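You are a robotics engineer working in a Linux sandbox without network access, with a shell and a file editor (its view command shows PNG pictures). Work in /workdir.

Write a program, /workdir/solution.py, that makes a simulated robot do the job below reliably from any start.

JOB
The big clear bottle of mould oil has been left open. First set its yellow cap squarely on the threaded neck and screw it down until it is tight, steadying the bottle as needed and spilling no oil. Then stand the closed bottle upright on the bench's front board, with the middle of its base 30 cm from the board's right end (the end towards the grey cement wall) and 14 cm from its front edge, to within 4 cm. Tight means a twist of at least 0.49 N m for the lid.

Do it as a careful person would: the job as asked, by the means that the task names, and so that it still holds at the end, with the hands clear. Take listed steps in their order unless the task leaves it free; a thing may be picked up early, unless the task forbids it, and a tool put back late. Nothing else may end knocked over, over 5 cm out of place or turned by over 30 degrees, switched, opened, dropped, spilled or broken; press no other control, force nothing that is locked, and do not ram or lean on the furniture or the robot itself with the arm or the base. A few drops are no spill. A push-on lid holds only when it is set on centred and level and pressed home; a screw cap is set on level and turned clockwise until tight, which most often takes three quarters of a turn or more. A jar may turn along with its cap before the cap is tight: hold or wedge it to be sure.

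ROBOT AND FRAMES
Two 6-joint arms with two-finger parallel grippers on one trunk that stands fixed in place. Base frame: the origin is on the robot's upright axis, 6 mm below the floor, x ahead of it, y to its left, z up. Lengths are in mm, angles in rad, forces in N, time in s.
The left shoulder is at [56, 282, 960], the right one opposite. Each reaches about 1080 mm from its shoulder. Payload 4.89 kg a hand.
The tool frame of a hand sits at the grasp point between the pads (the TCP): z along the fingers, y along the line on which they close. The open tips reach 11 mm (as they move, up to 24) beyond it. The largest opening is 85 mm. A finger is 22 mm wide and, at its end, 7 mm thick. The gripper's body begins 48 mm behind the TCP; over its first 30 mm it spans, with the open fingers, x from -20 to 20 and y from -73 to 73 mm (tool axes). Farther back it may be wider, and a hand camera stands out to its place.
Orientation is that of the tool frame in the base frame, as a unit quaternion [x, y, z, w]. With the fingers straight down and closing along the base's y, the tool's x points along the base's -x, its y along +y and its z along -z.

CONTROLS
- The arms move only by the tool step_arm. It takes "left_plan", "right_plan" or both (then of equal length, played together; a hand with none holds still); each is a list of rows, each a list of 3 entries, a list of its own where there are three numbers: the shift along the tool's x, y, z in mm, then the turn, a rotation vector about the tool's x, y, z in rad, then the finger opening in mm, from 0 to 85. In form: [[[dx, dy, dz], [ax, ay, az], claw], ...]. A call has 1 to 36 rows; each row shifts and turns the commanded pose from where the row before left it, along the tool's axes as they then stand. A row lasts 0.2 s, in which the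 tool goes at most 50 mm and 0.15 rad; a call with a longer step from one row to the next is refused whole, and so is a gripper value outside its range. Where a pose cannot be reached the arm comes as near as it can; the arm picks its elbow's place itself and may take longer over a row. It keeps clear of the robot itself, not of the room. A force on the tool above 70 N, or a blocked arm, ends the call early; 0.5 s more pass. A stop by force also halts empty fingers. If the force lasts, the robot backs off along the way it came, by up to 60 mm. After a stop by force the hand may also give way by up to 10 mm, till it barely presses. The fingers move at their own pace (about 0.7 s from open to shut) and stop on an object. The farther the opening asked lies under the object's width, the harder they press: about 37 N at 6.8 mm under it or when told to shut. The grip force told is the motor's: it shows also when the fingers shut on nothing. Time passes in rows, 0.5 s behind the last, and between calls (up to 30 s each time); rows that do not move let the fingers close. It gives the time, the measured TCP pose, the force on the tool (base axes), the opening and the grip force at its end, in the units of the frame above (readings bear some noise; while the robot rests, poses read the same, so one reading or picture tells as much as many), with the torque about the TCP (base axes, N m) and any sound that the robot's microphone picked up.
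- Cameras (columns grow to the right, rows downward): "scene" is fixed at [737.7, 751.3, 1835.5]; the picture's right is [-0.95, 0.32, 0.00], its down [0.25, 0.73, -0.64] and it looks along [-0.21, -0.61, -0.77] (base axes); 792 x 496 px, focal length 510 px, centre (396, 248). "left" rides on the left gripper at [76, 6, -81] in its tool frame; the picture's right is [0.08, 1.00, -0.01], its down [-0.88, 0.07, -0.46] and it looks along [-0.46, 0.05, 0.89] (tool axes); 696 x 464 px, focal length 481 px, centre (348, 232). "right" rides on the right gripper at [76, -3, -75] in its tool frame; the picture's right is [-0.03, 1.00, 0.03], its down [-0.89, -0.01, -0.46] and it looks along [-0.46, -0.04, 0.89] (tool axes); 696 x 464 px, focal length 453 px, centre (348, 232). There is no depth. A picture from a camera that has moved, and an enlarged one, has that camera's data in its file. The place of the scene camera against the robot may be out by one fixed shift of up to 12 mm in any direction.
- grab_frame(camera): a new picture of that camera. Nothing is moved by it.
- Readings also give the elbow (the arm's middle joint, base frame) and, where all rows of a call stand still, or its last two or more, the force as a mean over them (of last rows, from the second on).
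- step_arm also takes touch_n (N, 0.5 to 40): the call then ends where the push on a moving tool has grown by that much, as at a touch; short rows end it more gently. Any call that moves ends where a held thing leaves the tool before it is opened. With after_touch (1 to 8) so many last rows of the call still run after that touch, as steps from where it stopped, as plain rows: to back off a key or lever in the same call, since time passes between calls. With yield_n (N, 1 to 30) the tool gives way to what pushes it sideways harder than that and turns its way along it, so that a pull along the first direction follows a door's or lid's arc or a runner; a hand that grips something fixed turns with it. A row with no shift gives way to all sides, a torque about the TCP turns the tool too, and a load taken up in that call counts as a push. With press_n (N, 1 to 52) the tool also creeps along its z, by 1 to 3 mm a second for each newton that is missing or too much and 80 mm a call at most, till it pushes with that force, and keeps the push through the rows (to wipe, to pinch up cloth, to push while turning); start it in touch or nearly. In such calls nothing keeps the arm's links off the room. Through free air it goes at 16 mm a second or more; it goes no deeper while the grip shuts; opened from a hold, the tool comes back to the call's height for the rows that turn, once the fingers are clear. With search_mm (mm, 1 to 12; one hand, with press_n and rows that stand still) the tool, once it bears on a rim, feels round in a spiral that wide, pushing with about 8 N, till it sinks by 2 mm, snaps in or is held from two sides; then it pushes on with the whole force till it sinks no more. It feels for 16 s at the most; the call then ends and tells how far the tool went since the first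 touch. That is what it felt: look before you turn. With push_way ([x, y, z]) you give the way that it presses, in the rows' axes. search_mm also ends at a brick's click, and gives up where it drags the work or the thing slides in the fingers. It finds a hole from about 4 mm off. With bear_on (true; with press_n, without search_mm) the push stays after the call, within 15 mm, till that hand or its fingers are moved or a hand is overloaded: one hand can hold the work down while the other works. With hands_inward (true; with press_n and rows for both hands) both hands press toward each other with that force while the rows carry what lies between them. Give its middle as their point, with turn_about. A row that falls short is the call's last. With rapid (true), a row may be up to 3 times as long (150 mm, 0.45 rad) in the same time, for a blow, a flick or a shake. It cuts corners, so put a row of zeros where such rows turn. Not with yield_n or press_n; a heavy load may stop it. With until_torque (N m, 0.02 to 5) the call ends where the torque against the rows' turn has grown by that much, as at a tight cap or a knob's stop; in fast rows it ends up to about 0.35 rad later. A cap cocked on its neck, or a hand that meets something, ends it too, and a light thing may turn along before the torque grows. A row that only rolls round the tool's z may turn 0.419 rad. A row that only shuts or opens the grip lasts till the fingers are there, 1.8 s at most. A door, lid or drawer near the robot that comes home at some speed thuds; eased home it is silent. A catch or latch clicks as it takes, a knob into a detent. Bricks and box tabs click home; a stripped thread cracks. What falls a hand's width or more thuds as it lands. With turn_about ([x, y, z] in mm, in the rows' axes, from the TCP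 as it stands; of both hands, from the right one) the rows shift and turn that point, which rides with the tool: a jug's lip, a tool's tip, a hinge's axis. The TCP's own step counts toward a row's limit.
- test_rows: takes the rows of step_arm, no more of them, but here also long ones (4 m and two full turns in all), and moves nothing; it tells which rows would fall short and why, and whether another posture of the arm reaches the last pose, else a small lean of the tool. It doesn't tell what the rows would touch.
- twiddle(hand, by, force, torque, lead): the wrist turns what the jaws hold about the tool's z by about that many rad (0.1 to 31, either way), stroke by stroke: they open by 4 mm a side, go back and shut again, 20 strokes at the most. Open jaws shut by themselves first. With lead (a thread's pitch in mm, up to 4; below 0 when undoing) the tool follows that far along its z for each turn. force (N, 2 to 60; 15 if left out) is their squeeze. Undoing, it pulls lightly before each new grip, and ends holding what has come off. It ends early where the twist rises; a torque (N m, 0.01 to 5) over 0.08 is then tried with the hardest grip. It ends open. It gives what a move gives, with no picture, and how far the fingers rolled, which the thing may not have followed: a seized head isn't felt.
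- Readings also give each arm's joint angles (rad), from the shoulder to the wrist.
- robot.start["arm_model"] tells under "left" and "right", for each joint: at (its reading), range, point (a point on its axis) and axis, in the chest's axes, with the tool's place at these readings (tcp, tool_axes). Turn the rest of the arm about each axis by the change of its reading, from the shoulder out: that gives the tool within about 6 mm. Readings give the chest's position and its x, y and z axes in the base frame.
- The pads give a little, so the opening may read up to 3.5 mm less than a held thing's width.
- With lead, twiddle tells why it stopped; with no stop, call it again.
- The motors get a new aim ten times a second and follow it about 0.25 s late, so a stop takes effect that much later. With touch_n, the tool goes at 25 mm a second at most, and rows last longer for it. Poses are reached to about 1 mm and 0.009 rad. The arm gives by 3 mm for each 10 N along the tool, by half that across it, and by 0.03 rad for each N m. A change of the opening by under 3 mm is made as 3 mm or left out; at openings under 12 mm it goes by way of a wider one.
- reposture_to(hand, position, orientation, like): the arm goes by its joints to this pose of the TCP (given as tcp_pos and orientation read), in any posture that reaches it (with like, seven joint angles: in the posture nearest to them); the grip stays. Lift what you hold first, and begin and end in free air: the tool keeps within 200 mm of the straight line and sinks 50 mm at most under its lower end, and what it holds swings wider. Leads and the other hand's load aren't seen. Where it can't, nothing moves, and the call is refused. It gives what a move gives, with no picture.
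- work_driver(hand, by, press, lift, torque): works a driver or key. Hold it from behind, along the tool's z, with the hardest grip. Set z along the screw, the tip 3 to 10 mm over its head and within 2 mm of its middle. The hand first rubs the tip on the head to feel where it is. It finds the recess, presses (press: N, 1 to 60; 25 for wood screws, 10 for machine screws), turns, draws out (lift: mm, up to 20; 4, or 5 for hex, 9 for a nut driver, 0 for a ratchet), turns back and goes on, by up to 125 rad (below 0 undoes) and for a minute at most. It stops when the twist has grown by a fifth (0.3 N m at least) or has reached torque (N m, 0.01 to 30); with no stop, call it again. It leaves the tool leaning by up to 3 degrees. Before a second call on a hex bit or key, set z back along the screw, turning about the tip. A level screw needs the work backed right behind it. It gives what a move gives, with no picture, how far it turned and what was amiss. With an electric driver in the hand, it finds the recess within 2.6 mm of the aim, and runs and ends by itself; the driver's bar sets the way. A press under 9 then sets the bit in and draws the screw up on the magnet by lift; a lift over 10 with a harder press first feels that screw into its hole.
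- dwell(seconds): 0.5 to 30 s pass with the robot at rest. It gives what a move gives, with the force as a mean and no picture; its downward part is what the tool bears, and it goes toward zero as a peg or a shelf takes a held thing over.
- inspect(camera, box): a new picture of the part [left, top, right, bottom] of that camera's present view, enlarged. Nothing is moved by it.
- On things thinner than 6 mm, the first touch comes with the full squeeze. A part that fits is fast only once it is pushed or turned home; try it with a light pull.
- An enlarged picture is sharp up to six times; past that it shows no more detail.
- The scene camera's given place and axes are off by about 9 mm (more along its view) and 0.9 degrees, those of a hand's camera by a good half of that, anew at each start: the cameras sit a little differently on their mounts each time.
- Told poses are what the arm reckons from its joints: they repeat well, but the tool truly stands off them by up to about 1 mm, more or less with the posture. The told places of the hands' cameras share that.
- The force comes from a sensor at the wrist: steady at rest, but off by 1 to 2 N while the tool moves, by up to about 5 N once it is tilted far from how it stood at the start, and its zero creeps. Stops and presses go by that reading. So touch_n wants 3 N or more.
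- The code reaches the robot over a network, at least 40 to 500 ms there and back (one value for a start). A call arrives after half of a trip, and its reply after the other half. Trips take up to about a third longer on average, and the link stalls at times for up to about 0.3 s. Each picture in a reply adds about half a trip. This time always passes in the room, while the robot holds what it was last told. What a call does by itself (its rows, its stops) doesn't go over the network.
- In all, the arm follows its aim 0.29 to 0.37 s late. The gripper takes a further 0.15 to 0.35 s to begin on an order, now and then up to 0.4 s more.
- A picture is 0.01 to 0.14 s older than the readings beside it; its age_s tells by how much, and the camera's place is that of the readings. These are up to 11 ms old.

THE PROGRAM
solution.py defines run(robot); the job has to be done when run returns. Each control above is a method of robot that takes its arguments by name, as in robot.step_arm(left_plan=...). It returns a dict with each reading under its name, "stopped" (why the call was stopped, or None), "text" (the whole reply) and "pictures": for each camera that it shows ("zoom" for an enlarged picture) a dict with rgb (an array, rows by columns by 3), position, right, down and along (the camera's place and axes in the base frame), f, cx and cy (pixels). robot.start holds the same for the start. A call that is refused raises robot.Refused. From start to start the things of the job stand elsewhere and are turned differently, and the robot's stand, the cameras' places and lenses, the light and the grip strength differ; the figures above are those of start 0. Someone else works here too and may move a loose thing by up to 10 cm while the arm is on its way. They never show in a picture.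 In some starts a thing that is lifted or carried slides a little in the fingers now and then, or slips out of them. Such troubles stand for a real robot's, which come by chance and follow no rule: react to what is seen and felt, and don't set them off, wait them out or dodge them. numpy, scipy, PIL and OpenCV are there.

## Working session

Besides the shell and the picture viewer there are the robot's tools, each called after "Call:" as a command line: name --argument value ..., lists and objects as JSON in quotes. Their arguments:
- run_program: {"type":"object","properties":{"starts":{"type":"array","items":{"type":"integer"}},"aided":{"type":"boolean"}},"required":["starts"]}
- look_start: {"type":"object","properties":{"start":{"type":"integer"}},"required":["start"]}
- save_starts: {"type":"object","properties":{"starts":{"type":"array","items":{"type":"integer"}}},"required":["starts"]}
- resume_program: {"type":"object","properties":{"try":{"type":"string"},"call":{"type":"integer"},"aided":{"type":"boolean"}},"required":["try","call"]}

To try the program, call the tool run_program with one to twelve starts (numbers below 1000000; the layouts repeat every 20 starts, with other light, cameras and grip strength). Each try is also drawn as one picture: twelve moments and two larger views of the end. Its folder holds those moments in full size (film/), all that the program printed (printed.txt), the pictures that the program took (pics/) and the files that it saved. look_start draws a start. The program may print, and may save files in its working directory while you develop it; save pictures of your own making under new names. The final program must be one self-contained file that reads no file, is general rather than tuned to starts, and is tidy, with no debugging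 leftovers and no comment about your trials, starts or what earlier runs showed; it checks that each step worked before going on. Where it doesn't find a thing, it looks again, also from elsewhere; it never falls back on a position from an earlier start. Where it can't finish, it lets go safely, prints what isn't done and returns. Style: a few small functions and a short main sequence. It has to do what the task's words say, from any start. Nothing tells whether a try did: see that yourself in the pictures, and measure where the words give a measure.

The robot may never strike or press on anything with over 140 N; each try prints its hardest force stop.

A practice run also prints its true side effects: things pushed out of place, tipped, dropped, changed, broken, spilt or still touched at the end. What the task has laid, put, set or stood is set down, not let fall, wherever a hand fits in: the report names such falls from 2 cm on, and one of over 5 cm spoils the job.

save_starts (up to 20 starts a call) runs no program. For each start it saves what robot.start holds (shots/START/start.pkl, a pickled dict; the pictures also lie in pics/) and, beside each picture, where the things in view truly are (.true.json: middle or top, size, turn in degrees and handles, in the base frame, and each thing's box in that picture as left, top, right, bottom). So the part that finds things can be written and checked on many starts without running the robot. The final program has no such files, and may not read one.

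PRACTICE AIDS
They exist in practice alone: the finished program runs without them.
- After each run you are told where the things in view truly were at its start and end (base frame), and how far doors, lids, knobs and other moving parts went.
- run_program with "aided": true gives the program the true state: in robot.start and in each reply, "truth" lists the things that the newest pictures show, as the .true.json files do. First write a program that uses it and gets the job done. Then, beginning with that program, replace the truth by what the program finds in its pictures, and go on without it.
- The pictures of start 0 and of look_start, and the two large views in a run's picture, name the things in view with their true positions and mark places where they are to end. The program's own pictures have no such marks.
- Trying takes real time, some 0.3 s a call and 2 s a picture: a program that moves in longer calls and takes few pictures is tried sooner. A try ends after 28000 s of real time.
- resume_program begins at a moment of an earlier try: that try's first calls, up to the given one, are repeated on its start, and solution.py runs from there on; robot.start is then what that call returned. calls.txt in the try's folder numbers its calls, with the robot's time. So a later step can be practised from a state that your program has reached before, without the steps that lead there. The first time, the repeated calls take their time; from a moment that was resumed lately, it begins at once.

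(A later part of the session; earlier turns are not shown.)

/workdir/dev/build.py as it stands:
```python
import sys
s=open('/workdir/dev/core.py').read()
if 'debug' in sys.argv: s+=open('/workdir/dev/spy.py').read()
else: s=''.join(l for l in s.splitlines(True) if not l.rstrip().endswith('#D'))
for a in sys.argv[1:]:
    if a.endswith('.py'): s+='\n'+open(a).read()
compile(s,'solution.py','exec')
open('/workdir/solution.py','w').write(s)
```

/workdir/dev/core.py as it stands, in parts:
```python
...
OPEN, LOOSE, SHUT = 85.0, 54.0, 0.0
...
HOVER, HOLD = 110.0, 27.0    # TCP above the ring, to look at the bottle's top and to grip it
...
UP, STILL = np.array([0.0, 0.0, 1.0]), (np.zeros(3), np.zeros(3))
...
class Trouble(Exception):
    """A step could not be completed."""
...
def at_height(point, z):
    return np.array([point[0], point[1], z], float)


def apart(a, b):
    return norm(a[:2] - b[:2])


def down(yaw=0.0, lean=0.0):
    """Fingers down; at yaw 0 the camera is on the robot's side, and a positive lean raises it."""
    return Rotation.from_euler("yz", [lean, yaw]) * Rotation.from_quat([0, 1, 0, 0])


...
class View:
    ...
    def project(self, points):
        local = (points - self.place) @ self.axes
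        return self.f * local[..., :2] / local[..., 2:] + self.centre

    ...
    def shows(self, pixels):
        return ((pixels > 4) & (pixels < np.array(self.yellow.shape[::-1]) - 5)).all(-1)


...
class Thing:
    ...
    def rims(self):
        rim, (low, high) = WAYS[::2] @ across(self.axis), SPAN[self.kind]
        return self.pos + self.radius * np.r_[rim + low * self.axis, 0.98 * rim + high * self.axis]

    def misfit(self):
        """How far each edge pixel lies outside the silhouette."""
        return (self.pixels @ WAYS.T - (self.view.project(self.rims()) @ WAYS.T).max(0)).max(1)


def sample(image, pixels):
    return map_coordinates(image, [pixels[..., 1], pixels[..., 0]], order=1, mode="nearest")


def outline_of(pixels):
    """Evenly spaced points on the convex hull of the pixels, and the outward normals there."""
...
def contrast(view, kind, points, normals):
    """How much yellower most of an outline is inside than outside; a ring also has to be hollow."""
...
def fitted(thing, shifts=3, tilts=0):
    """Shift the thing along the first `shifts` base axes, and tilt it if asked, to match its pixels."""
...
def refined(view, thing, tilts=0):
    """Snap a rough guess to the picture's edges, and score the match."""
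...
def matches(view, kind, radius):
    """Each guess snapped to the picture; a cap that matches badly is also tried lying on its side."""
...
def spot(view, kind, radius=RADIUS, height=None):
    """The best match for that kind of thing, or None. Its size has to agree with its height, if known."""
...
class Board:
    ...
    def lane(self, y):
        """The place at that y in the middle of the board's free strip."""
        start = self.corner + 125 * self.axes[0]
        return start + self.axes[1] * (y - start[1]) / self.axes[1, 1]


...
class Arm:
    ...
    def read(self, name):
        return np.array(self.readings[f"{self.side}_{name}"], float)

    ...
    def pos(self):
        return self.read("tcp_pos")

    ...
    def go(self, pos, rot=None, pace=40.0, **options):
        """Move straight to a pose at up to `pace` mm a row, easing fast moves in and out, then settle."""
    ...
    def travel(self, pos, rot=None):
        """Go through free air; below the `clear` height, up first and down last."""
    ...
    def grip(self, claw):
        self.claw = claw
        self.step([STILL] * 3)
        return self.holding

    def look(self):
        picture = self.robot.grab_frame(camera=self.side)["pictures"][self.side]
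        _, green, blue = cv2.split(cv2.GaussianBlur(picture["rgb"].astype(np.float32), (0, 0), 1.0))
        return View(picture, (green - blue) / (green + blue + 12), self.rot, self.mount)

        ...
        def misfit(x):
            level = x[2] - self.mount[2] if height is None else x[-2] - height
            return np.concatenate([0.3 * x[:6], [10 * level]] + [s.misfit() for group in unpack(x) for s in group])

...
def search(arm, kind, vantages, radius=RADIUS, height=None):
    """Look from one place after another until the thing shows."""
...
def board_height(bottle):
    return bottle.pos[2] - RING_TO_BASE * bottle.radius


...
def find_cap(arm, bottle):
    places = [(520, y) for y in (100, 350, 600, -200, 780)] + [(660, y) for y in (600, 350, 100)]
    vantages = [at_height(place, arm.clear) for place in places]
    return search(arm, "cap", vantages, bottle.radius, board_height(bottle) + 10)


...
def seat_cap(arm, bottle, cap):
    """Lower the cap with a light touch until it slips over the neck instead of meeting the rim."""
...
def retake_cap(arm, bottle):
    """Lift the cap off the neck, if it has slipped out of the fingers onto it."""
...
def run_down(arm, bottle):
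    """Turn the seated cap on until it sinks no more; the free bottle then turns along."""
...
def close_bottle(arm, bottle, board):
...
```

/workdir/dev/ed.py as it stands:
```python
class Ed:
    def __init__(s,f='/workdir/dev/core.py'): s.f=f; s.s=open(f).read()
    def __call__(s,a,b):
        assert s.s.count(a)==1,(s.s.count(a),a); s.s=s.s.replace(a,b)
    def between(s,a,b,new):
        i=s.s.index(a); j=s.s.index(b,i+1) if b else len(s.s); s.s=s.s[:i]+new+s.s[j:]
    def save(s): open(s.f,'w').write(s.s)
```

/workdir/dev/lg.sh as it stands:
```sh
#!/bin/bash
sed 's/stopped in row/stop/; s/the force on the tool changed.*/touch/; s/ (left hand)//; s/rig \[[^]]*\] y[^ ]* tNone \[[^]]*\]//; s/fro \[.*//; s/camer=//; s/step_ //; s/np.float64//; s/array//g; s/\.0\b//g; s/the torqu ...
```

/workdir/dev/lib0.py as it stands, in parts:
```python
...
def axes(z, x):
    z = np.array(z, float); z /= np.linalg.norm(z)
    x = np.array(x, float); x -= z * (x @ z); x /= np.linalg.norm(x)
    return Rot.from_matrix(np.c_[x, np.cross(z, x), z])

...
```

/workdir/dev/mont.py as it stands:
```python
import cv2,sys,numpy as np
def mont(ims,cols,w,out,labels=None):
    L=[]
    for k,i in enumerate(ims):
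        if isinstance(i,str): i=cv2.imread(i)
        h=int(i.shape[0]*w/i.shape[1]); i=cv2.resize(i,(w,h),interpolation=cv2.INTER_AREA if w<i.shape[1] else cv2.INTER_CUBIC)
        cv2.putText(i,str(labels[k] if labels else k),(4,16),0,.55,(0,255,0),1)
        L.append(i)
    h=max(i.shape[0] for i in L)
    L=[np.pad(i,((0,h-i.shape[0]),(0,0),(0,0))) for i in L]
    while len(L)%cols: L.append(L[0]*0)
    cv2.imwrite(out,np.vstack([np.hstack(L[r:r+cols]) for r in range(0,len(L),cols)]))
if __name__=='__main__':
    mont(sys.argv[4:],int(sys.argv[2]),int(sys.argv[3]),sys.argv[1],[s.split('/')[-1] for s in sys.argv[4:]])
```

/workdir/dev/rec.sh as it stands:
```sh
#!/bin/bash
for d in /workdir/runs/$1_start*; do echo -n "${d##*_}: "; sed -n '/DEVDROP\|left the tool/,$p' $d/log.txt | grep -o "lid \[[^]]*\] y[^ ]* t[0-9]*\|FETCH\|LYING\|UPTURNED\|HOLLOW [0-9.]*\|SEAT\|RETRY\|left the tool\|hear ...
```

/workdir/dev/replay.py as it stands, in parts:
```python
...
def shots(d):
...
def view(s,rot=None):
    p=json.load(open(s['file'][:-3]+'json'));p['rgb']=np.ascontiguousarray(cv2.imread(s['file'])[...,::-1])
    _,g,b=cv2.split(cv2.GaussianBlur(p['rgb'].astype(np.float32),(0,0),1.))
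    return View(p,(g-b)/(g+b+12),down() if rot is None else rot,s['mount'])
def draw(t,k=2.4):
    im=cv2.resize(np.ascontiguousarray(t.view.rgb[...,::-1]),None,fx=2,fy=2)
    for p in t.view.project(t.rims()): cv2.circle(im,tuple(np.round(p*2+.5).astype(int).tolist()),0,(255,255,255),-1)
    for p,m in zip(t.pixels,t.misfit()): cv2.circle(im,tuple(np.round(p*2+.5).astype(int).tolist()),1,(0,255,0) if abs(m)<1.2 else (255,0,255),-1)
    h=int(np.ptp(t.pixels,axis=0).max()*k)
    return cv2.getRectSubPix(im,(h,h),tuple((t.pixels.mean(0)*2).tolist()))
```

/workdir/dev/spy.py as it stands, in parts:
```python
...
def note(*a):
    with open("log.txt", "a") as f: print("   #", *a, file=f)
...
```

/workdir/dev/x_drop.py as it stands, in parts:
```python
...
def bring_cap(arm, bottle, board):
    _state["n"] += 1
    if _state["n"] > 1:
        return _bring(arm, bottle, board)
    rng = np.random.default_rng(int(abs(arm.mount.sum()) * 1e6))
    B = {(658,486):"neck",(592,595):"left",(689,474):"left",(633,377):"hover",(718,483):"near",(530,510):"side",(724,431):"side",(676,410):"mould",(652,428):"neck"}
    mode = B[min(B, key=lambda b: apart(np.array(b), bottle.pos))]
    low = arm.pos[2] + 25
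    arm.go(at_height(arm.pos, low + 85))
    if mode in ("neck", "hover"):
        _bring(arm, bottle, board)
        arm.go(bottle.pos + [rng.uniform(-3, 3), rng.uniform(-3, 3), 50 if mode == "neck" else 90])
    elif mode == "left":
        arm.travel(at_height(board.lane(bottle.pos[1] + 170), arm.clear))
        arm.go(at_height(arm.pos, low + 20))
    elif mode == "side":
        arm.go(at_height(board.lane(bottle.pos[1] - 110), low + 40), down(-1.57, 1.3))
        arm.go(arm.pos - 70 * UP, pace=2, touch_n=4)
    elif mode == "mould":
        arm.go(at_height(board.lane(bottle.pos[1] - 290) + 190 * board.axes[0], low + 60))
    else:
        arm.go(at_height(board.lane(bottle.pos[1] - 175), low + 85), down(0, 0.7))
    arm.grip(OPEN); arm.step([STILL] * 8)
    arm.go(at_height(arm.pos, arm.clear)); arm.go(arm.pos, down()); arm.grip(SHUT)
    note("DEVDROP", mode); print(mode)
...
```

View /workdir/dev/a.png

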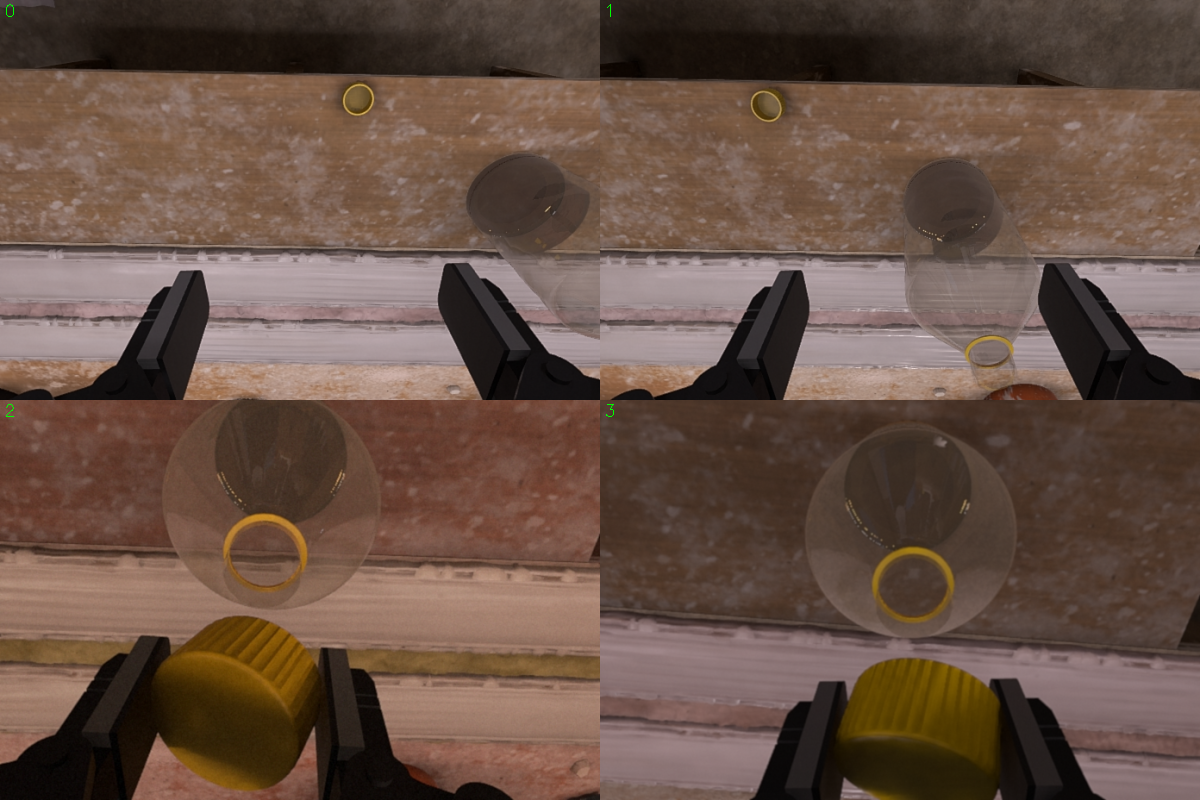

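```bash
cd /workdir/dev && cat > t9.py <<'E'
from replay import *
I=[]
for d in sorted(glob.glob('/workdir/runs/01[5689]_*')):
    S=shots(d);T=open(d+'/log.txt').read();r=float(re.findall(r'calib \[.*?\] \[(.*?)\]',T)[2].split()[-1]);n=0
    for s in S:
        if s['side']=='left' and 'lid' in s['T'] and s['w']>80 and s['T']['lid'][1]>80 and n<3:
            n+=1
            v=view(s);P=s['T']['lid'][0]
            C=[c for c in matches(v,'cap',r) if c.score>0 and norm(v.project(c.pos)-v.project(P))<15]
            if not C: print(d[-11:],'none',v.project(P));continue
            c=max(C,key=lambda c:c.score)
            pts,nr=outline_of(v.project(c.rims()));step=nr*max(np.ptp(pts,axis=0).mean()*.03,1.5)
            print(d[-11:],s['T']['lid'][1],round(s['tcp'][2]-P[2]),'score %.2f inl %.2f con %.3f'%(c.score,(abs(c.misfit())<1.2).mean(),contrast(v,'cap',pts,nr)),np.round([np.median(sample(v.yellow,a)) for a in (pts-step,(pts+pts.mean(0))/2,pts+2*step)],2),(c.pos-P).round(0),c.axis.round(1))
E
python3 t9.py
```

```text
015_start41 180 138 score 0.92 inl 0.93 con 0.355 [0.54 0.51 0.11] [-0.  0. -1.] [0. 0. 1.]
015_start41 none [328.1  311.65]
015_start41 180 56 score 0.64 inl 0.67 con 0.137 [0.66 0.34 0.12] [ 5. -1. -5.] [0. 0. 1.]
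016_start51 180 380 score 0.95 inl 0.95 con 0.322 [0.48 0.43 0.08] [ 19.  -0. -31.] [0. 0. 1.]
016_start51 180 136 score 0.92 inl 0.93 con 0.318 [0.42 0.4  0.03] [ 1.  0. -1.] [0. 0. 1.]
016_start51 180 54 score 0.67 inl 0.72 con 0.112 [0.46 0.2  0.05] [ 1.  5. -7.] [0. 0. 1.]
016_start54 90 128 score 0.82 inl 0.97 con 0.548 [0.68 0.77 0.05] [-2.  0.  1.] [0.8 0.6 0. ]
016_start54 90 98 score 0.84 inl 0.99 con 0.548 [0.67 0.77 0.05] [-2.  0.  1.] [ 0.8  0.6 -0. ]
016_start54 90 188 score 0.85 inl 1.00 con 0.503 [0.63 0.74 0.06] [-2.  0.  1.] [0.8 0.6 0. ]
/018_start0 180 373 score 0.76 inl 0.90 con 0.086 [0.52 0.28 0.22] [  4. -11. -32.] [0. 0. 1.]
/018_start0 90 373 score 0.84 inl 0.99 con 0.353 [0.5  0.63 0.14] [-1.  1.  1.] [-1.  0.  0.]
/018_start0 90 98 score 0.84 inl 0.99 con 0.453 [0.64 0.67 0.11] [-1.  1. -1.] [-1.  0.  0.]
018_start13 180 370 score 0.92 inl 0.93 con 0.278 [0.51 0.37 0.07] [ 10.  -8. -24.] [0. 0. 1.]
018_start13 90 366 score 0.84 inl 0.99 con 0.383 [0.45 0.55 0.03] [-2. -0.  4.] [ 1. -0.  0.]
018_start13 90 98 score 0.84 inl 0.99 con 0.496 [0.58 0.63 0.02] [-0. -0. -0.] [ 1. -0. -0.]
/018_start3 180 382 score 0.74 inl 0.87 con 0.088 [0.48 0.24 0.14] [  6. -12. -33.] [0. 0. 1.]
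/018_start3 180 395 score 0.68 inl 0.93 con 0.092 [0.44 0.36 0.22] [ 23.  -0. -54.] [-0.4  0.2  0.9]
/018_start3 180 107 score 0.96 inl 0.96 con 0.371 [0.51 0.49 0.07] [ 0. -1.  0.] [0. 0. 1.]
/018_start8 180 386 score 0.83 inl 0.84 con 0.184 [0.46 0.37 0.12] [ 17.  -2. -38.] [0. 0. 1.]
/018_start8 180 103 score 0.94 inl 0.94 con 0.371 [0.47 0.44 0.01] [-1. -0. -1.] [0. 0. 1.]
/018_start8 90 376 score 0.74 inl 0.87 con 0.261 [0.38 0.49 0.03] [ 15.  -8. -42.] [-0.3  0.6  0.8]
/018_start9 180 376 score 0.77 inl 0.91 con 0.246 [0.68 0.45 0.16] [ -3.  -9. -24.] [-0.   0.1  1. ]
/018_start9 180 379 score 0.94 inl 0.94 con 0.382 [0.69 0.58 0.19] [ 10.  13. -30.] [0. 0. 1.]
/018_start9 180 379 score 0.88 inl 0.88 con 0.330 [0.7  0.65 0.21] [ 13.   2. -35.] [0. 0. 1.]
019_start11 90 371 score 0.82 inl 0.97 con 0.394 [0.51 0.56 0.05] [  1.  -2. -11.] [-0.  1.  0.]
019_start11 90 370 score 0.85 inl 1.00 con 0.421 [0.52 0.61 0.06] [-2.  0.  4.] [0.1 1.  0. ]
019_start11 90 97 score 0.83 inl 0.97 con 0.515 [0.62 0.69 0.04] [-0.  0.  2.] [ 0.1  1.  -0. ]
019_start13 none [209.   164.83]
019_start13 90 366 score 0.79 inl 0.93 con 0.388 [0.5  0.56 0.05] [-3.  1.  4.] [-0.   1.   0.1]
019_start13 90 99 score 0.84 inl 0.98 con 0.466 [0.57 0.56 0.02] [-2.  1.  2.] [-0.1  1.   0.1]
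/019_start4 180 370 score 0.46 inl 0.89 con 0.049 [0.36 0.25 0.18] [  8.   7. -44.] [0.  0.6 0.8]
/019_start4 180 370 score 0.25 inl 0.89 con 0.020 [0.47 0.19 0.16] [  5. -12. -32.] [0. 0. 1.]
/019_start4 none [165.17 -24.97]
/019_start9 90 367 score 0.84 inl 0.99 con 0.459 [0.65 0.83 0.13] [ 14.   2. -27.] [-0.5  0.5  0.8]
/019_start9 90 96 score 0.84 inl 0.99 con 0.634 [0.77 0.84 0.12] [-1. -0. -2.] [ 1.  0. -0.]
```

```bash
cd /workdir && cat > /tmp/e4.py <<'E'
import sys; sys.path.insert(0,'/workdir/dev')
from ed import Ed
e=Ed()
e('''    gain = inner - np.maximum(outer, core) if kind == "ring" else np.minimum(inner, core) - outer
''','''    gain = inner - (np.maximum(outer, core) if kind == "ring" else outer)
''')
e.between('def find_cap(','# ---------------------------------------------------------------- the cap','''def find_cap(arm, bottle, board):
    """Look along the board from above the bottle's height."""
    for back, y in product((100, 200, 0), (100, 350, 600, -200, 750)):
        arm.travel(at_height(board.lane(y) - back * board.axes[0], arm.clear), down())
        cap = spot(arm.look(), "cap", bottle.radius, board_height(bottle) + 10)
        if cap and apart(cap.pos, board.lane(cap.pos[1])) < 270:
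            return cap
    raise Trouble("the cap was not found on the board")


''')
e('find_cap(arm, bottle)\n','find_cap(arm, bottle, board)\n')
e('''from dataclasses import dataclass, field, replace
''','''from dataclasses import dataclass, field, replace
from itertools import product
''')
e.between('def retake_cap(','def run_down','''def retake_cap(arm, bottle):
    """Lift the cap off the neck, if it has slipped out of the fingers onto it."""
    arm.grip(OPEN)
    arm.travel(bottle.pos + HOVER * UP, down())
    view = arm.look()
    cap, ring = (spot(view, kind, bottle.radius, bottle.pos[2] + rise) for kind, rise in (("cap", 22), ("ring", 0)))
    if cap and not ring and not arm.go(fitted(cap).pos + 10 * UP, pace=4, touch_n=4) and arm.grip(SHUT):
        arm.go(arm.pos + 25 * UP, pace=2)


''')
e('''            if seat_cap(arm, bottle, cap) or (retake_cap(arm, bottle) and seat_cap(arm, bottle, cap)):
                return run_down(arm, bottle)
''','''            if seat_cap(arm, bottle, cap):
                return
            if not arm.holding:
                retake_cap(arm, bottle)
''')
e('arm.travel(cap.pos + 45 * UP, down())','arm.travel(board.lane(cap.pos[1]) + 60 * UP, down())')
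e('''def close_bottle(arm, bottle, board):
''','''def fit_cap(arm, bottle, board):
    """Set the cap squarely on the neck; where that fails, start over from the board."""
''')
e('''        close_bottle(left, bottle, board)
''','''        fit_cap(left, bottle, board)
        run_down(left, bottle)
''')
e.save()
E
python3 /tmp/e4.py && python3 dev/build.py debug && cd dev && python3 t9.py | cut -c1-62 | awk '$5<0.8' && cat > t10.py <<'E'
from replay import *
from multiprocessing import Pool
def f(d):
    S=shots(d);T=open(d+'/log.txt').read();r=float(re.findall(r'calib \[.*?\] \[(.*?)\]',T)[0].split()[-1]);o=[]
    h=float(re.search(r'oil \[.*?\] y\S+ t\S+ \[(.*?),',T)[1])
    ring=h+14*r
    for k,s in enumerate(S):
        if s['tcp'] is None or s['w']<80: continue
        N=' '.join(s['notes'])
        if s['tcp'][2]>h+340 and 'closed' not in N:
            v=view(s)
            for c in matches(v,'cap',r):
                if c.score>0.25 and v.shows(v.project(c.rims())).mean()>.75:
                    for nm,H in (('board',h+10),('neck',ring+22)):
                        if abs(c.pos[2]-H)<20+.12*(v.place[2]-H):
                            L=[q['T']['lid'][0] for q in S if 'lid' in q['T']]
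                            if min(norm(v.project(c.pos)-v.project(P)) for P in L)>25 or nm=='neck': o.append((d[-11:],s['n'],nm,round(float(c.score),2),c.pos.round().tolist()))
    b={}
    for x in o:
        if x[:3] not in b or b[x[:3]][3]<x[3]: b[x[:3]]=x
    return list(b.values())
for R in Pool().map(f,sorted(glob.glob('/workdir/runs/01[6789]_*'))):
    for x in R: print(*x)
E
nproc; timeout 550 python3 t10.py
```

```text
015_start41 none [328.1  311.65]
015_start41 180 56 score 0.66 inl 0.66 con 0.467 [0.66 0.34 0.
016_start51 180 54 score 0.72 inl 0.72 con 0.366 [0.46 0.2  0.
/018_start8 90 376 score 0.74 inl 0.87 con 0.261 [0.38 0.49 0.
/018_start9 180 376 score 0.77 inl 0.91 con 0.420 [0.68 0.45 0
019_start13 none [209.   164.83]
019_start13 90 366 score 0.79 inl 0.93 con 0.388 [0.5  0.56 0.
/019_start4 none [165.17 -24.97]
2
016_start47 10 neck 0.69 [557.0, 563.0, 1075.0]
016_start47 16 board 0.35 [695.0, -667.0, 819.0]
016_start47 128 board 0.27 [847.0, -753.0, 726.0]
016_start49 132 board 0.3 [727.0, -868.0, 777.0]
016_start50 16 board 0.44 [497.0, -546.0, 858.0]
016_start50 143 board 0.43 [494.0, -553.0, 851.0]
016_start52 13 neck 0.37 [630.0, 458.0, 1060.0]
016_start52 123 board 0.59 [699.0, 44.0, 736.0]
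016_start53 138 board 0.39 [504.0, -552.0, 812.0]
016_start54 9 board 0.53 [1133.0, 770.0, 900.0]
016_start54 15 neck 0.6 [861.0, -122.0, 1089.0]
016_start55 9 neck 0.74 [614.0, 501.0, 1041.0]
016_start55 9 board 0.29 [255.0, 878.0, 754.0]
016_start55 125 board 0.27 [680.0, -700.0, 837.0]
016_start56 14 board 0.45 [1161.0, 904.0, 787.0]
016_start56 14 neck 0.26 [593.0, 628.0, 1104.0]
017_start41 10 neck 0.6 [591.0, 597.0, 1076.0]
017_start41 10 board 0.29 [631.0, 924.0, 889.0]
017_start41 14 board 0.3 [656.0, 936.0, 847.0]
017_start41 14 neck 0.7 [597.0, 597.0, 1073.0]
017_start41 64 neck 0.98 [592.0, 596.0, 1084.0]
017_start54 122 neck 0.55 [822.0, -170.0, 1108.0]
/018_start0 9 neck 0.69 [663.0, 489.0, 1067.0]
/018_start0 13 neck 0.75 [660.0, 483.0, 1070.0]
/018_start1 6 neck 0.27 [723.0, 340.0, 1136.0]
/018_start1 10 neck 0.77 [588.0, 595.0, 1072.0]
/018_start1 16 board 0.39 [513.0, -556.0, 744.0]
018_start13 14 board 0.74 [1046.0, 999.0, 810.0]
/018_start3 10 neck 0.72 [691.0, 472.0, 1067.0]
/018_start3 14 neck 0.71 [689.0, 472.0, 1065.0]
/018_start9 10 neck 0.74 [714.0, 431.0, 1070.0]
/018_start9 14 neck 0.45 [722.0, 491.0, 1042.0]
/019_start0 6 board 0.56 [963.0, 56.0, 765.0]
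/019_start0 9 neck 0.61 [663.0, 489.0, 1067.0]
/019_start0 13 neck 0.63 [661.0, 484.0, 1068.0]
/019_start0 55 neck 0.63 [658.0, 482.0, 1105.0]
/019_start1 6 neck 0.25 [726.0, 338.0, 1132.0]
/019_start1 19 board 0.26 [760.0, 9.0, 789.0]
/019_start1 58 board 0.55 [533.0, 897.0, 882.0]
/019_start1 81 neck 0.8 [607.0, -0.0, 1072.0]
/019_start1 81 board 0.26 [1035.0, -495.0, 893.0]
019_start13 51 board 0.74 [1028.0, 981.0, 831.0]
/019_start3 10 neck 0.67 [691.0, 472.0, 1069.0]
/019_start3 58 board 0.7 [689.0, 477.0, 744.0]
/019_start4 11 board 0.49 [767.0, 781.0, 844.0]
/019_start4 17 board 0.3 [716.0, -849.0, 707.0]
/019_start4 55 board 0.28 [1080.0, -172.0, 804.0]
/019_start4 62 board 0.31 [494.0, 467.0, 724.0]
/019_start4 64 neck 0.29 [842.0, 608.0, 1044.0]
/019_start4 66 board 0.41 [1158.0, 530.0, 791.0]
/019_start5 13 neck 0.82 [654.0, 432.0, 1056.0]
/019_start5 15 board 0.42 [632.0, -873.0, 845.0]
/019_start5 54 neck 0.62 [656.0, 427.0, 1081.0]
/019_start8 74 neck 0.83 [633.0, 377.0, 1082.0]
/019_start9 14 neck 0.32 [703.0, 616.0, 1058.0]
/019_start9 50 board 0.85 [735.0, 297.0, 758.0]
/019_start9 53 board 0.96 [740.0, 318.0, 765.0]
```

```bash
cd /workdir/dev && cat > t11.py <<'E'
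from replay import *
from multiprocessing import Pool
import pickle
def f(d):
    S=shots(d);T=open(d+'/log.txt').read();r=float(re.findall(r'calib \[.*?\] \[(.*?)\]',T)[0].split()[-1]);o=[]
    h=float(re.search(r'oil \[.*?\] y\S+ t\S+ \[(.*?),',T)[1])
    L=[q['T']['lid'][0] for q in S if 'lid' in q['T']]
    for k,s in enumerate(S):
        if s['tcp'] is None or s['w']<80 or s['side']!='left': continue
        N=' '.join(s['notes'])
        if s['tcp'][2]>h+340 and 'closed' not in N:
            v=view(s);b={}
            for c in matches(v,'cap',r):
                if c.score>0.3 and v.shows(v.project(c.rims())).mean()>.75 and abs(c.pos[2]-h-10)<20+.12*(v.place[2]-h):
                    true=min(norm(v.project(c.pos)-v.project(P)) for P in L)<25
                    if true not in b or b[true].score<c.score: b[true]=c
            for true,c in b.items():
                pts,nr=outline_of(v.project(c.rims()));step=nr*max(np.ptp(pts,axis=0).mean()*.03,1.5)
                o.append((d[-11:],s['n'],true,c.score,(abs(c.misfit())<1.2).mean(),contrast(v,'cap',pts,nr),np.median(sample(v.yellow,pts-step)),draw(c,5)))
    return o
R=sum(Pool().map(f,sorted(glob.glob('/workdir/runs/01[456789]_*'))),[]);pickle.dump(R,open('/tmp/R.pkl','wb'))
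A=np.array([x[3:7] for x in R if x[2]]);print(len(A),np.percentile(A,[0,3,10,50],axis=0))
F=sorted([x for x in R if not x[2] and x[3]>.45],key=lambda x:-x[5])
for x in F: print(x[:2],np.round(x[3:7],2))
mont([x[7] for x in F],8,140,'a.png')
E
timeout 570 python3 t11.py
```

```text
319 [[0.39 0.73 0.05 0.14]
 [0.81 0.86 0.17 0.33]
 [0.85 0.89 0.23 0.35]
 [0.92 0.94 0.33 0.45]]
('/019_start9', 53) [0.96 0.96 0.5  0.71]
('/019_start9', 50) [0.85 0.85 0.37 0.67]
('014_start23', 65) [0.55 0.66 0.16 0.56]
('/019_start3', 58) [0.7  0.9  0.11 0.5 ]
('019_start13', 51) [0.74 0.99 0.1  0.12]
('018_start13', 14) [0.74 1.   0.09 0.11]
('/019_start0', 6) [0.56 0.79 0.08 0.22]
('/019_start1', 58) [0.55 0.8  0.08 0.22]
('014_start16', 10) [0.46 0.71 0.07 0.14]
('016_start54', 9) [0.53 0.82 0.07 0.12]
('/019_start4', 11) [0.49 0.88 0.06 0.14]
```

View /workdir/dev/a.png

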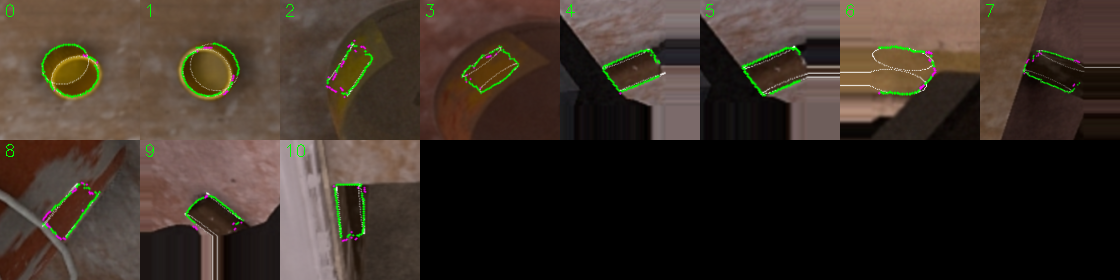

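```bash
cd /workdir && cat > /tmp/e5.py <<'E'
import sys; sys.path.insert(0,'/workdir/dev')
from ed import Ed
e=Ed()
e('''def refined(view, thing, tilts=0):
    """Snap a rough guess to the picture's edges, and score the match."""''','''def refined(view, thing, tilts=0, faint=0.07):
    """Snap a rough guess to the picture's edges, and score the match; a `faint` contrast lowers the score."""''')
e('np.tanh(stands_out / 0.07)','np.tanh(stands_out / faint)')
e('tilts=2), tilts=2)\n','tilts=2), tilts=2, faint=0.25)\n')
e.save()
E
python3 /tmp/e5.py && python3 - <<'E'
s=open('/workdir/dev/x_drop.py').read()
i=s.index('    B = {');j=s.index('\n',i)
s=s[:i]+'    B = {(658,486):"mould",(592,595):"neck",(689,474):"mould2",(633,377):"high",(718,483):"high",(530,510):"high",(724,431):"side",(676,410):"mould3",(652,428):"high"}'+s[j:]
s=s.replace('''mode == "mould":''','''mode[:5] == "mould":''').replace('190 * board.axes[0], low + 60))','''{"mould": 190, "mould2": 135, "mould3": 235}[mode] * board.axes[0], low + 60))
    elif mode == "high":
        arm.go(at_height(board.lane(bottle.pos[1] - 170), low + 85)); arm.go(arm.pos + 90 * UP, down(0, 0.3))''')
open('/workdir/dev/x_drop.py','w').write(s)
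E
python3 dev/build.py debug dev/x_drop.py
```

```text
(no output)
```

Call:
run_program --starts '[20,21,23,24,25,28,29,33]' --aided true

```text
start 20: the program ran to its end; ended at 297 s after 120 calls; force stops 0; side effects: none; picture: runs/020_start20/film.png
truly, at the start (base frame, mm): oil bottle middle [658.0, 486.0, 954.0], turned -85.0 degrees; right of the front board top [666.0, -445.0, 806.0], turned -88.0 degrees
truly, at the end (base frame, mm): oil bottle middle [658.0, 487.0, 954.0], turned -94.0 degrees; right of the front board top [666.0, -445.0, 806.0], turned -88.0 degrees; lid middle [658.0, 487.0, 1098.0], turned 98.0 degrees
mould
Not done: the cap is not tight and the bottle is not at its place, because TEST OK: seated.

start 21: the program ran to its end; ended at 279 s after 103 calls; force stops 0; side effects: none; picture: runs/020_start21/film.png
truly, at the start (base frame, mm): oil bottle middle [592.0, 595.0, 959.0], turned -174.0 degrees; right of the front board top [647.0, -399.0, 809.0], turned -86.0 degrees
truly, at the end (base frame, mm): oil bottle middle [594.0, 595.0, 959.0], turned -179.0 degrees; right of the front board top [647.0, -399.0, 809.0], turned -86.0 degrees; lid middle [594.0, 595.0, 1107.0], turned 157.0 degrees
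neck
Not done: the cap is not tight and the bottle is not at its place, because TEST OK: seated.

start 23: the program ran to its end; ended at 241 s after 87 calls; force stops 0; side effects: none; picture: runs/020_start23/film.png
truly, at the start (base frame, mm): oil bottle middle [689.0, 474.0, 943.0], turned 11.0 degrees; right of the front board top [591.0, -470.0, 790.0], turned -96.0 degrees
truly, at the end (base frame, mm): oil bottle middle [690.0, 474.0, 943.0], turned 3.0 degrees; right of the front board top [591.0, -470.0, 790.0], turned -96.0 degrees; lid middle [690.0, 474.0, 1093.0], turned 110.0 degrees
mould2
Not done: the cap is not tight and the bottle is not at its place, because TEST OK: seated.

start 24: the program ran to its end; ended at 240 s after 91 calls; force stops 0; side effects: none; picture: runs/020_start24/film.png
truly, at the start (base frame, mm): oil bottle middle [676.0, 410.0, 921.0], turned 138.0 degrees; right of the front board top [603.0, -424.0, 772.0], turned -93.0 degrees
truly, at the end (base frame, mm): oil bottle middle [676.0, 410.0, 921.0], turned 138.0 degrees; right of the front board top [603.0, -424.0, 772.0], turned -93.0 degrees
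mould3
Not done: the cap is not tight and the bottle is not at its place, because the cap was not found on the board.

start 25: the program ran to its end; ended at 285 s after 107 calls; force stops 0; side effects: none; picture: runs/020_start25/film.png
truly, at the start (base frame, mm): oil bottle middle [652.0, 428.0, 937.0], turned -119.0 degrees; right of the front board top [587.0, -511.0, 792.0], turned -96.0 degrees; lid middle [635.0, 41.0, 802.0], turned -99.0 degrees
truly, at the end (base frame, mm): oil bottle middle [652.0, 429.0, 937.0], turned -128.0 degrees; right of the front board top [587.0, -511.0, 792.0], turned -96.0 degrees; lid middle [652.0, 429.0, 1078.0], turned 107.0 degrees
high
Not done: the cap is not tight and the bottle is not at its place, because TEST OK: seated.

start 28: the program ran to its end; ended at 245 s after 92 calls; force stops 0; side effects: oil bottle/cap on the floor; picture: runs/020_start28/film.png
truly, at the start (base frame, mm): oil bottle middle [633.0, 378.0, 962.0], turned 69.0 degrees; right of the front board top [662.0, -478.0, 809.0], turned -90.0 degrees
truly, at the end (base frame, mm): oil bottle middle [633.0, 378.0, 962.0], turned 69.0 degrees; right of the front board top [662.0, -478.0, 809.0], turned -90.0 degrees
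high
Not done: the cap is not tight and the bottle is not at its place, because the cap was not found on the board.

start 29: the program ran to its end; ended at 273 s after 91 calls; force stops 0; side effects: oil bottle/cap was dropped, not set down; picture: runs/020_start29/film.png
truly, at the start (base frame, mm): oil bottle middle [718.0, 483.0, 926.0], turned 178.0 degrees; right of the front board top [656.0, -478.0, 777.0], turned -94.0 degrees
truly, at the end (base frame, mm): oil bottle middle [718.0, 483.0, 926.0], turned 178.0 degrees; right of the front board top [656.0, -478.0, 777.0], turned -94.0 degrees
high
Not done: the cap is not tight and the bottle is not at its place, because the cap was not found on the board.

start 33: the program ran to its end; ended at 248 s after 95 calls; force stops 0; side effects: oil bottle/cap on the floor; picture: runs/020_start33/film.png
truly, at the start (base frame, mm): oil bottle middle [530.0, 510.0, 922.0], turned -5.0 degrees; right of the front board top [658.0, -396.0, 777.0], turned -85.0 degrees
truly, at the end (base frame, mm): oil bottle middle [530.0, 510.0, 922.0], turned -5.0 degrees; right of the front board top [658.0, -396.0, 777.0], turned -85.0 degrees
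high
Not done: the cap is not tight and the bottle is not at its place, because the cap was not found on the board.
```

```bash
cd /workdir && bash dev/rec.sh 020
```

```text
start20: RETRY HOLLOW 2.24 UPTURNED out of reach [611,124,826] t90 LYING out of reach [637,116,817] t0 HOLLOW 1.01 [637,116,817] t0 [658,486,1176] t0 SEAT 
start21: [586,591,1113] t32 RETRY [602,182,819] t0 HOLLOW 1.02 [602,182,819] t0 [592,594,1184] t0 SEAT 
start23: RETRY [777,171,801] t0 HOLLOW 1.01 [777,171,801] t0 [689,474,1155] t0 SEAT 
start24: out of reach RETRY out of reach 
start25: [544,245,802] t0 RETRY [544,245,802] t0 FETCH [626,69,802] t0 HOLLOW 1.05 [626,69,802] t0 [651,428,1159] t0 SEAT 
start28: RETRY out of reach 
start29: RETRY out of reach 
start33: RETRY out of reach 
```

```bash
cd /workdir/dev && for s in 24 29; do bash lg.sh 020_start$s 120 | sed -n '/RETRY/,$p' | grep "cands \[(" | head -8; done; python3 - <<'E'
from replay import *
A=[]
for r in (24,29):
    S=shots(f'020_start{r}'); A+=[s['file'] for s in S[-15:-13]]+[sorted(glob.glob(f'/workdir/runs/020_start{r}/film/*'))[8]]
mont(A,3,480,'a.png')
E
```

```text
   # cands [('cap', ([997.5, 120.8, 723.7]), '', (0.85))]
   # cands [('cap', ([713. , 446.6, 708.2]), ([-0. ,  1. , -0.3]), (0.14))]
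   # cands [('cap', ([803.9, 975.1, 724.5]), ([0.1, 1. , 0.2]), (0.04))]
   # cands [('cap', ([522.1, 628.5, 702.4]), ([ 0.9, -0.3, -0. ]), (0))]
   # cands [('cap', ([732.9, 446.7, 711.8]), ([ 0.1,  1. , -0.3]), (0.14))]
   # cands [('cap', ([711.5, 431.6, 744.7]), '', (0.36))]
   # cands [('cap', ([975.5, 120.7, 728. ]), '', (0.96))]
   # cands [('cap', ([646.7, -73.3, 749.4]), ([0.8, 0.5, 0.1]), (0.02))]
   # cands [('cap', ([824.6, 765.9, 810.2]), ([-0. ,  0.6,  0.8]), (0.03))]
   # cands [('cap', ([653.6, 718.1, 779.6]), ([1. , 0.3, 0.1]), (0.03))]
   # cands [('cap', ([ 725. , -262.6,  812.3]), ([ 0.9, -0.1,  0.4]), (0.03))]
   # cands [('cap', ([555.6, 439.4, 781.8]), ([ 0.9, -0.4, -0.1]), (0.09))]
   # cands [('cap', ([671.8, 721.6, 760.6]), '', (0.04))]
   # cands [('cap', ([773.2,   1.2, 747.1]), ([0.7, 0.3, 0.6]), (0.03))]
   # cands [('cap', ([ 864.7, 1042. ,  764. ]), '', (0.14))]
```

View /workdir/dev/a.png

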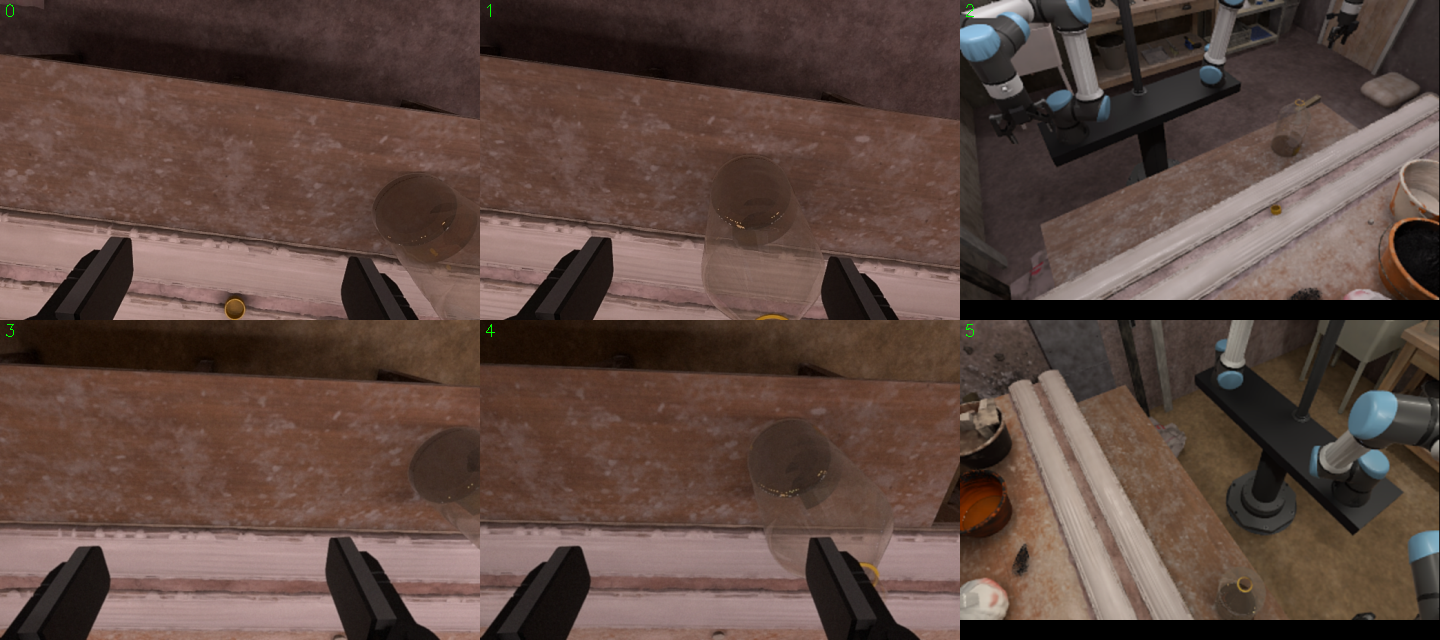

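```bash
cd /workdir && cat > /tmp/e6.py <<'E'
import sys; sys.path.insert(0,'/workdir/dev')
from ed import Ed
e=Ed()
e('''    def lane(self, y):
        """The place at that y in the middle of the board's free strip."""
        start = self.corner + 125 * self.axes[0]''','''    def lane(self, y, inward=125.0):
        """The place on the board at that y; in the middle of its free strip, unless told otherwise."""
        start = self.corner + inward * self.axes[0]''')
e('over the middle of the board and as low','well in from the front edge and as low')
e('board.lane(bottle.pos[1] + side * gap) for','board.lane(bottle.pos[1] + side * gap, 185) for')
e('board.lane(cap.pos[1])) < 270','board.lane(cap.pos[1])) < 320')
e.save()
E
python3 /tmp/e6.py && cat > dev/x_move.py <<'E'
_rng = {}
def _shift(arm, thing, size, tag):
    if tag in _rng: return
    _rng[tag] = 1
    rng = _rng.setdefault("g", np.random.default_rng(int(abs(arm.mount.sum() + thing.pos[0]) * 1e6)))
    a = rng.uniform(0, 6.28); d = size * np.array([np.cos(a), np.sin(a), 0])
    thing.pos = thing.pos + d; note("SHIFT", tag, d.round())
_survey, _seat, _tighten, _park, _grip_top = survey, seat_cap, tighten, park, grip_top
def survey(arm, thing, low, height=None):
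    _shift(arm, thing, 90, "pre" + thing.kind)
    _survey(arm, thing, low, height)
    if thing.kind == "cap": _shift(arm, thing, 28, "post")
def seat_cap(arm, bottle, cap):
    _shift(arm, bottle, 95, "seat"); return _seat(arm, bottle, cap)
def tighten(a, b, bottle):
    _shift(a, bottle, 95, "tighten"); _tighten(a, b, bottle); _shift(a, bottle, 95, "after")
def grip_top(arm, bottle):
    if arm.side == "right": _shift(arm, bottle, 35, "grip")
    return _grip_top(arm, bottle)
E
python3 dev/build.py debug dev/x_move.py
python3 - <<'E'
import glob,re,numpy as np,collections
P=collections.defaultdict(set)
for d in sorted(glob.glob('/workdir/runs/0[12]*_start*')):
    try:T=open(d+'/log.txt').read()
    except: continue
    T=re.split(r' w[34]\d\.\d/[234]',T)[0]
    for k in ('oil','lid'):
        for m in re.findall(k+r' \[(.*?)\]',T): P[int(d.split('start')[1])%20,k].add(tuple(float(x) for x in m.split(',')[:2]))
print({k:float(np.ptp(np.array(list(v)),axis=0).max()) for k,v in P.items() if np.ptp(np.array(list(v)),axis=0).max()>3})
E
```

```text
{}
```

Call:
run_program --starts '[2,6,7,10,11,12]' --aided true

```text
start 2: the program ran to its end; ended at 484 s after 204 calls; force stops 0; side effects: none; picture: runs/021_start2/film.png
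truly, at the start (base frame, mm): oil bottle middle [598.0, 549.0, 939.0], turned -64.0 degrees; right of the front board top [680.0, -407.0, 793.0], turned -89.0 degrees
truly, at the end (base frame, mm): oil bottle middle [679.0, -372.0, 939.0], turned 9.0 degrees; right of the front board top [680.0, -407.0, 793.0], turned -89.0 degrees; lid middle [679.0, -372.0, 1079.0], turned 178.0 degrees
The cap is tight and the bottle stands at its place.

start 6: the program ran to its end; ended at 588 s after 215 calls; force stops 0; side effects: none; picture: runs/021_start6/film.png
truly, at the start (base frame, mm): oil bottle middle [662.0, 469.0, 926.0], turned -117.0 degrees; right of the front board top [676.0, -361.0, 785.0], turned -87.0 degrees
truly, at the end (base frame, mm): oil bottle middle [674.0, -320.0, 926.0], turned 146.0 degrees; right of the front board top [676.0, -361.0, 785.0], turned -87.0 degrees; lid middle [674.0, -320.0, 1061.0], turned 161.0 degrees
The cap is tight and the bottle stands at its place.

start 7: the program ran to its end; ended at 573 s after 225 calls; force stops 0; side effects: none; picture: runs/021_start7/film.png
truly, at the start (base frame, mm): oil bottle middle [557.0, 563.0, 943.0], turned 122.0 degrees; right of the front board top [658.0, -344.0, 791.0], turned -84.0 degrees
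truly, at the end (base frame, mm): oil bottle middle [660.0, -313.0, 943.0], turned 146.0 degrees; right of the front board top [658.0, -344.0, 791.0], turned -84.0 degrees; lid middle [660.0, -313.0, 1088.0], turned -174.0 degrees
The cap is tight and the bottle stands at its place.

start 10: the program ran to its end; ended at 558 s after 213 calls; force stops 0; side effects: none; picture: runs/021_start10/film.png
truly, at the start (base frame, mm): oil bottle middle [649.0, 494.0, 945.0], turned -63.0 degrees; right of the front board top [670.0, -388.0, 794.0], turned -88.0 degrees
truly, at the end (base frame, mm): oil bottle middle [662.0, -358.0, 945.0], turned -144.0 degrees; right of the front board top [670.0, -388.0, 794.0], turned -88.0 degrees; lid middle [662.0, -358.0, 1090.0], turned 172.0 degrees
The cap is tight and the bottle stands at its place.

start 11: the program ran to its end; ended at 503 s after 227 calls; force stops 0; side effects: none; picture: runs/021_start11/film.png
truly, at the start (base frame, mm): oil bottle middle [724.0, 431.0, 957.0], turned 63.0 degrees; right of the front board top [625.0, -539.0, 805.0], turned -97.0 degrees
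truly, at the end (base frame, mm): oil bottle middle [625.0, -502.0, 957.0], turned 128.0 degrees; lid middle [625.0, -502.0, 1101.0], turned 156.0 degrees
The cap is tight and the bottle stands at its place.

start 12: the program ran to its end; ended at 579 s after 250 calls; force stops 0; side effects: none; picture: runs/021_start12/film.png
truly, at the start (base frame, mm): oil bottle middle [623.0, 456.0, 950.0], turned 42.0 degrees; right of the front board top [606.0, -428.0, 805.0], turned -89.0 degrees
truly, at the end (base frame, mm): oil bottle middle [605.0, -401.0, 950.0], turned 86.0 degrees; right of the front board top [606.0, -428.0, 805.0], turned -89.0 degrees; lid middle [605.0, -401.0, 1089.0], turned 175.0 degrees
The cap is tight and the bottle stands at its place.
```

```bash
cd /workdir && python3 dev/sm.py 021; grep -h PROUD runs/017*/log.txt runs/021*/log.txt | tr '\n' ' '
```

```text
2: seat -10. lip [-0.2  0.3 23.6] tw 0.83 load 2.5 low [] RETRYx1 out of reachx6 goalerr 5 maxtilt 0 lid ('679,-372,1079.0', '0') | The cap is tight and t
6: seat 0.2,-11.7 lip [-1.2 -0.1 24.2] tw 0.88 load 2.7 low [] RETRYx1 goalerr 5 maxtilt 0 lid ('674,-320,1061.0', '0') | The cap is tight and t
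7: seat 17.5,-10.3 lip [-0.2  0.2 23.9] tw 0.87 load 3.2 low [] RETRYx1 goalerr 5 maxtilt 0 lid ('660,-313,1088.0', '0') | The cap is tight and t
10: seat -12. lip [-0.8 -0.1 23.9] tw 0.84 load 3.4 low [] RETRYx1 goalerr 7 maxtilt 0 lid ('662,-358,1090.0', '0') | The cap is tight and t
11: seat 0.8,-9.7 lip [ 0.1 -0.1 23.6] tw 0.81 load 3.2 low [] RETRYx1 out of reachx14 goalerr 8 maxtilt 0 lid ('625,-502,1101.0', '0') | The cap is tight and t
12: seat -10.5 lip [-1.6  0.1 21.6] tw 0.81 load 2.3 low [-9.3, 1.8] RETRYx2 left the toolx1 goalerr 3 maxtilt 3 lid ('605,-401,1089.0', '0') | The cap is tight and t
   # PROUD 0.6    # PROUD 0.4    # PROUD 1.2    # PROUD 0.4    # PROUD -0.1    # PROUD 0.2    # PROUD -1.1    # PROUD 0.4 
```

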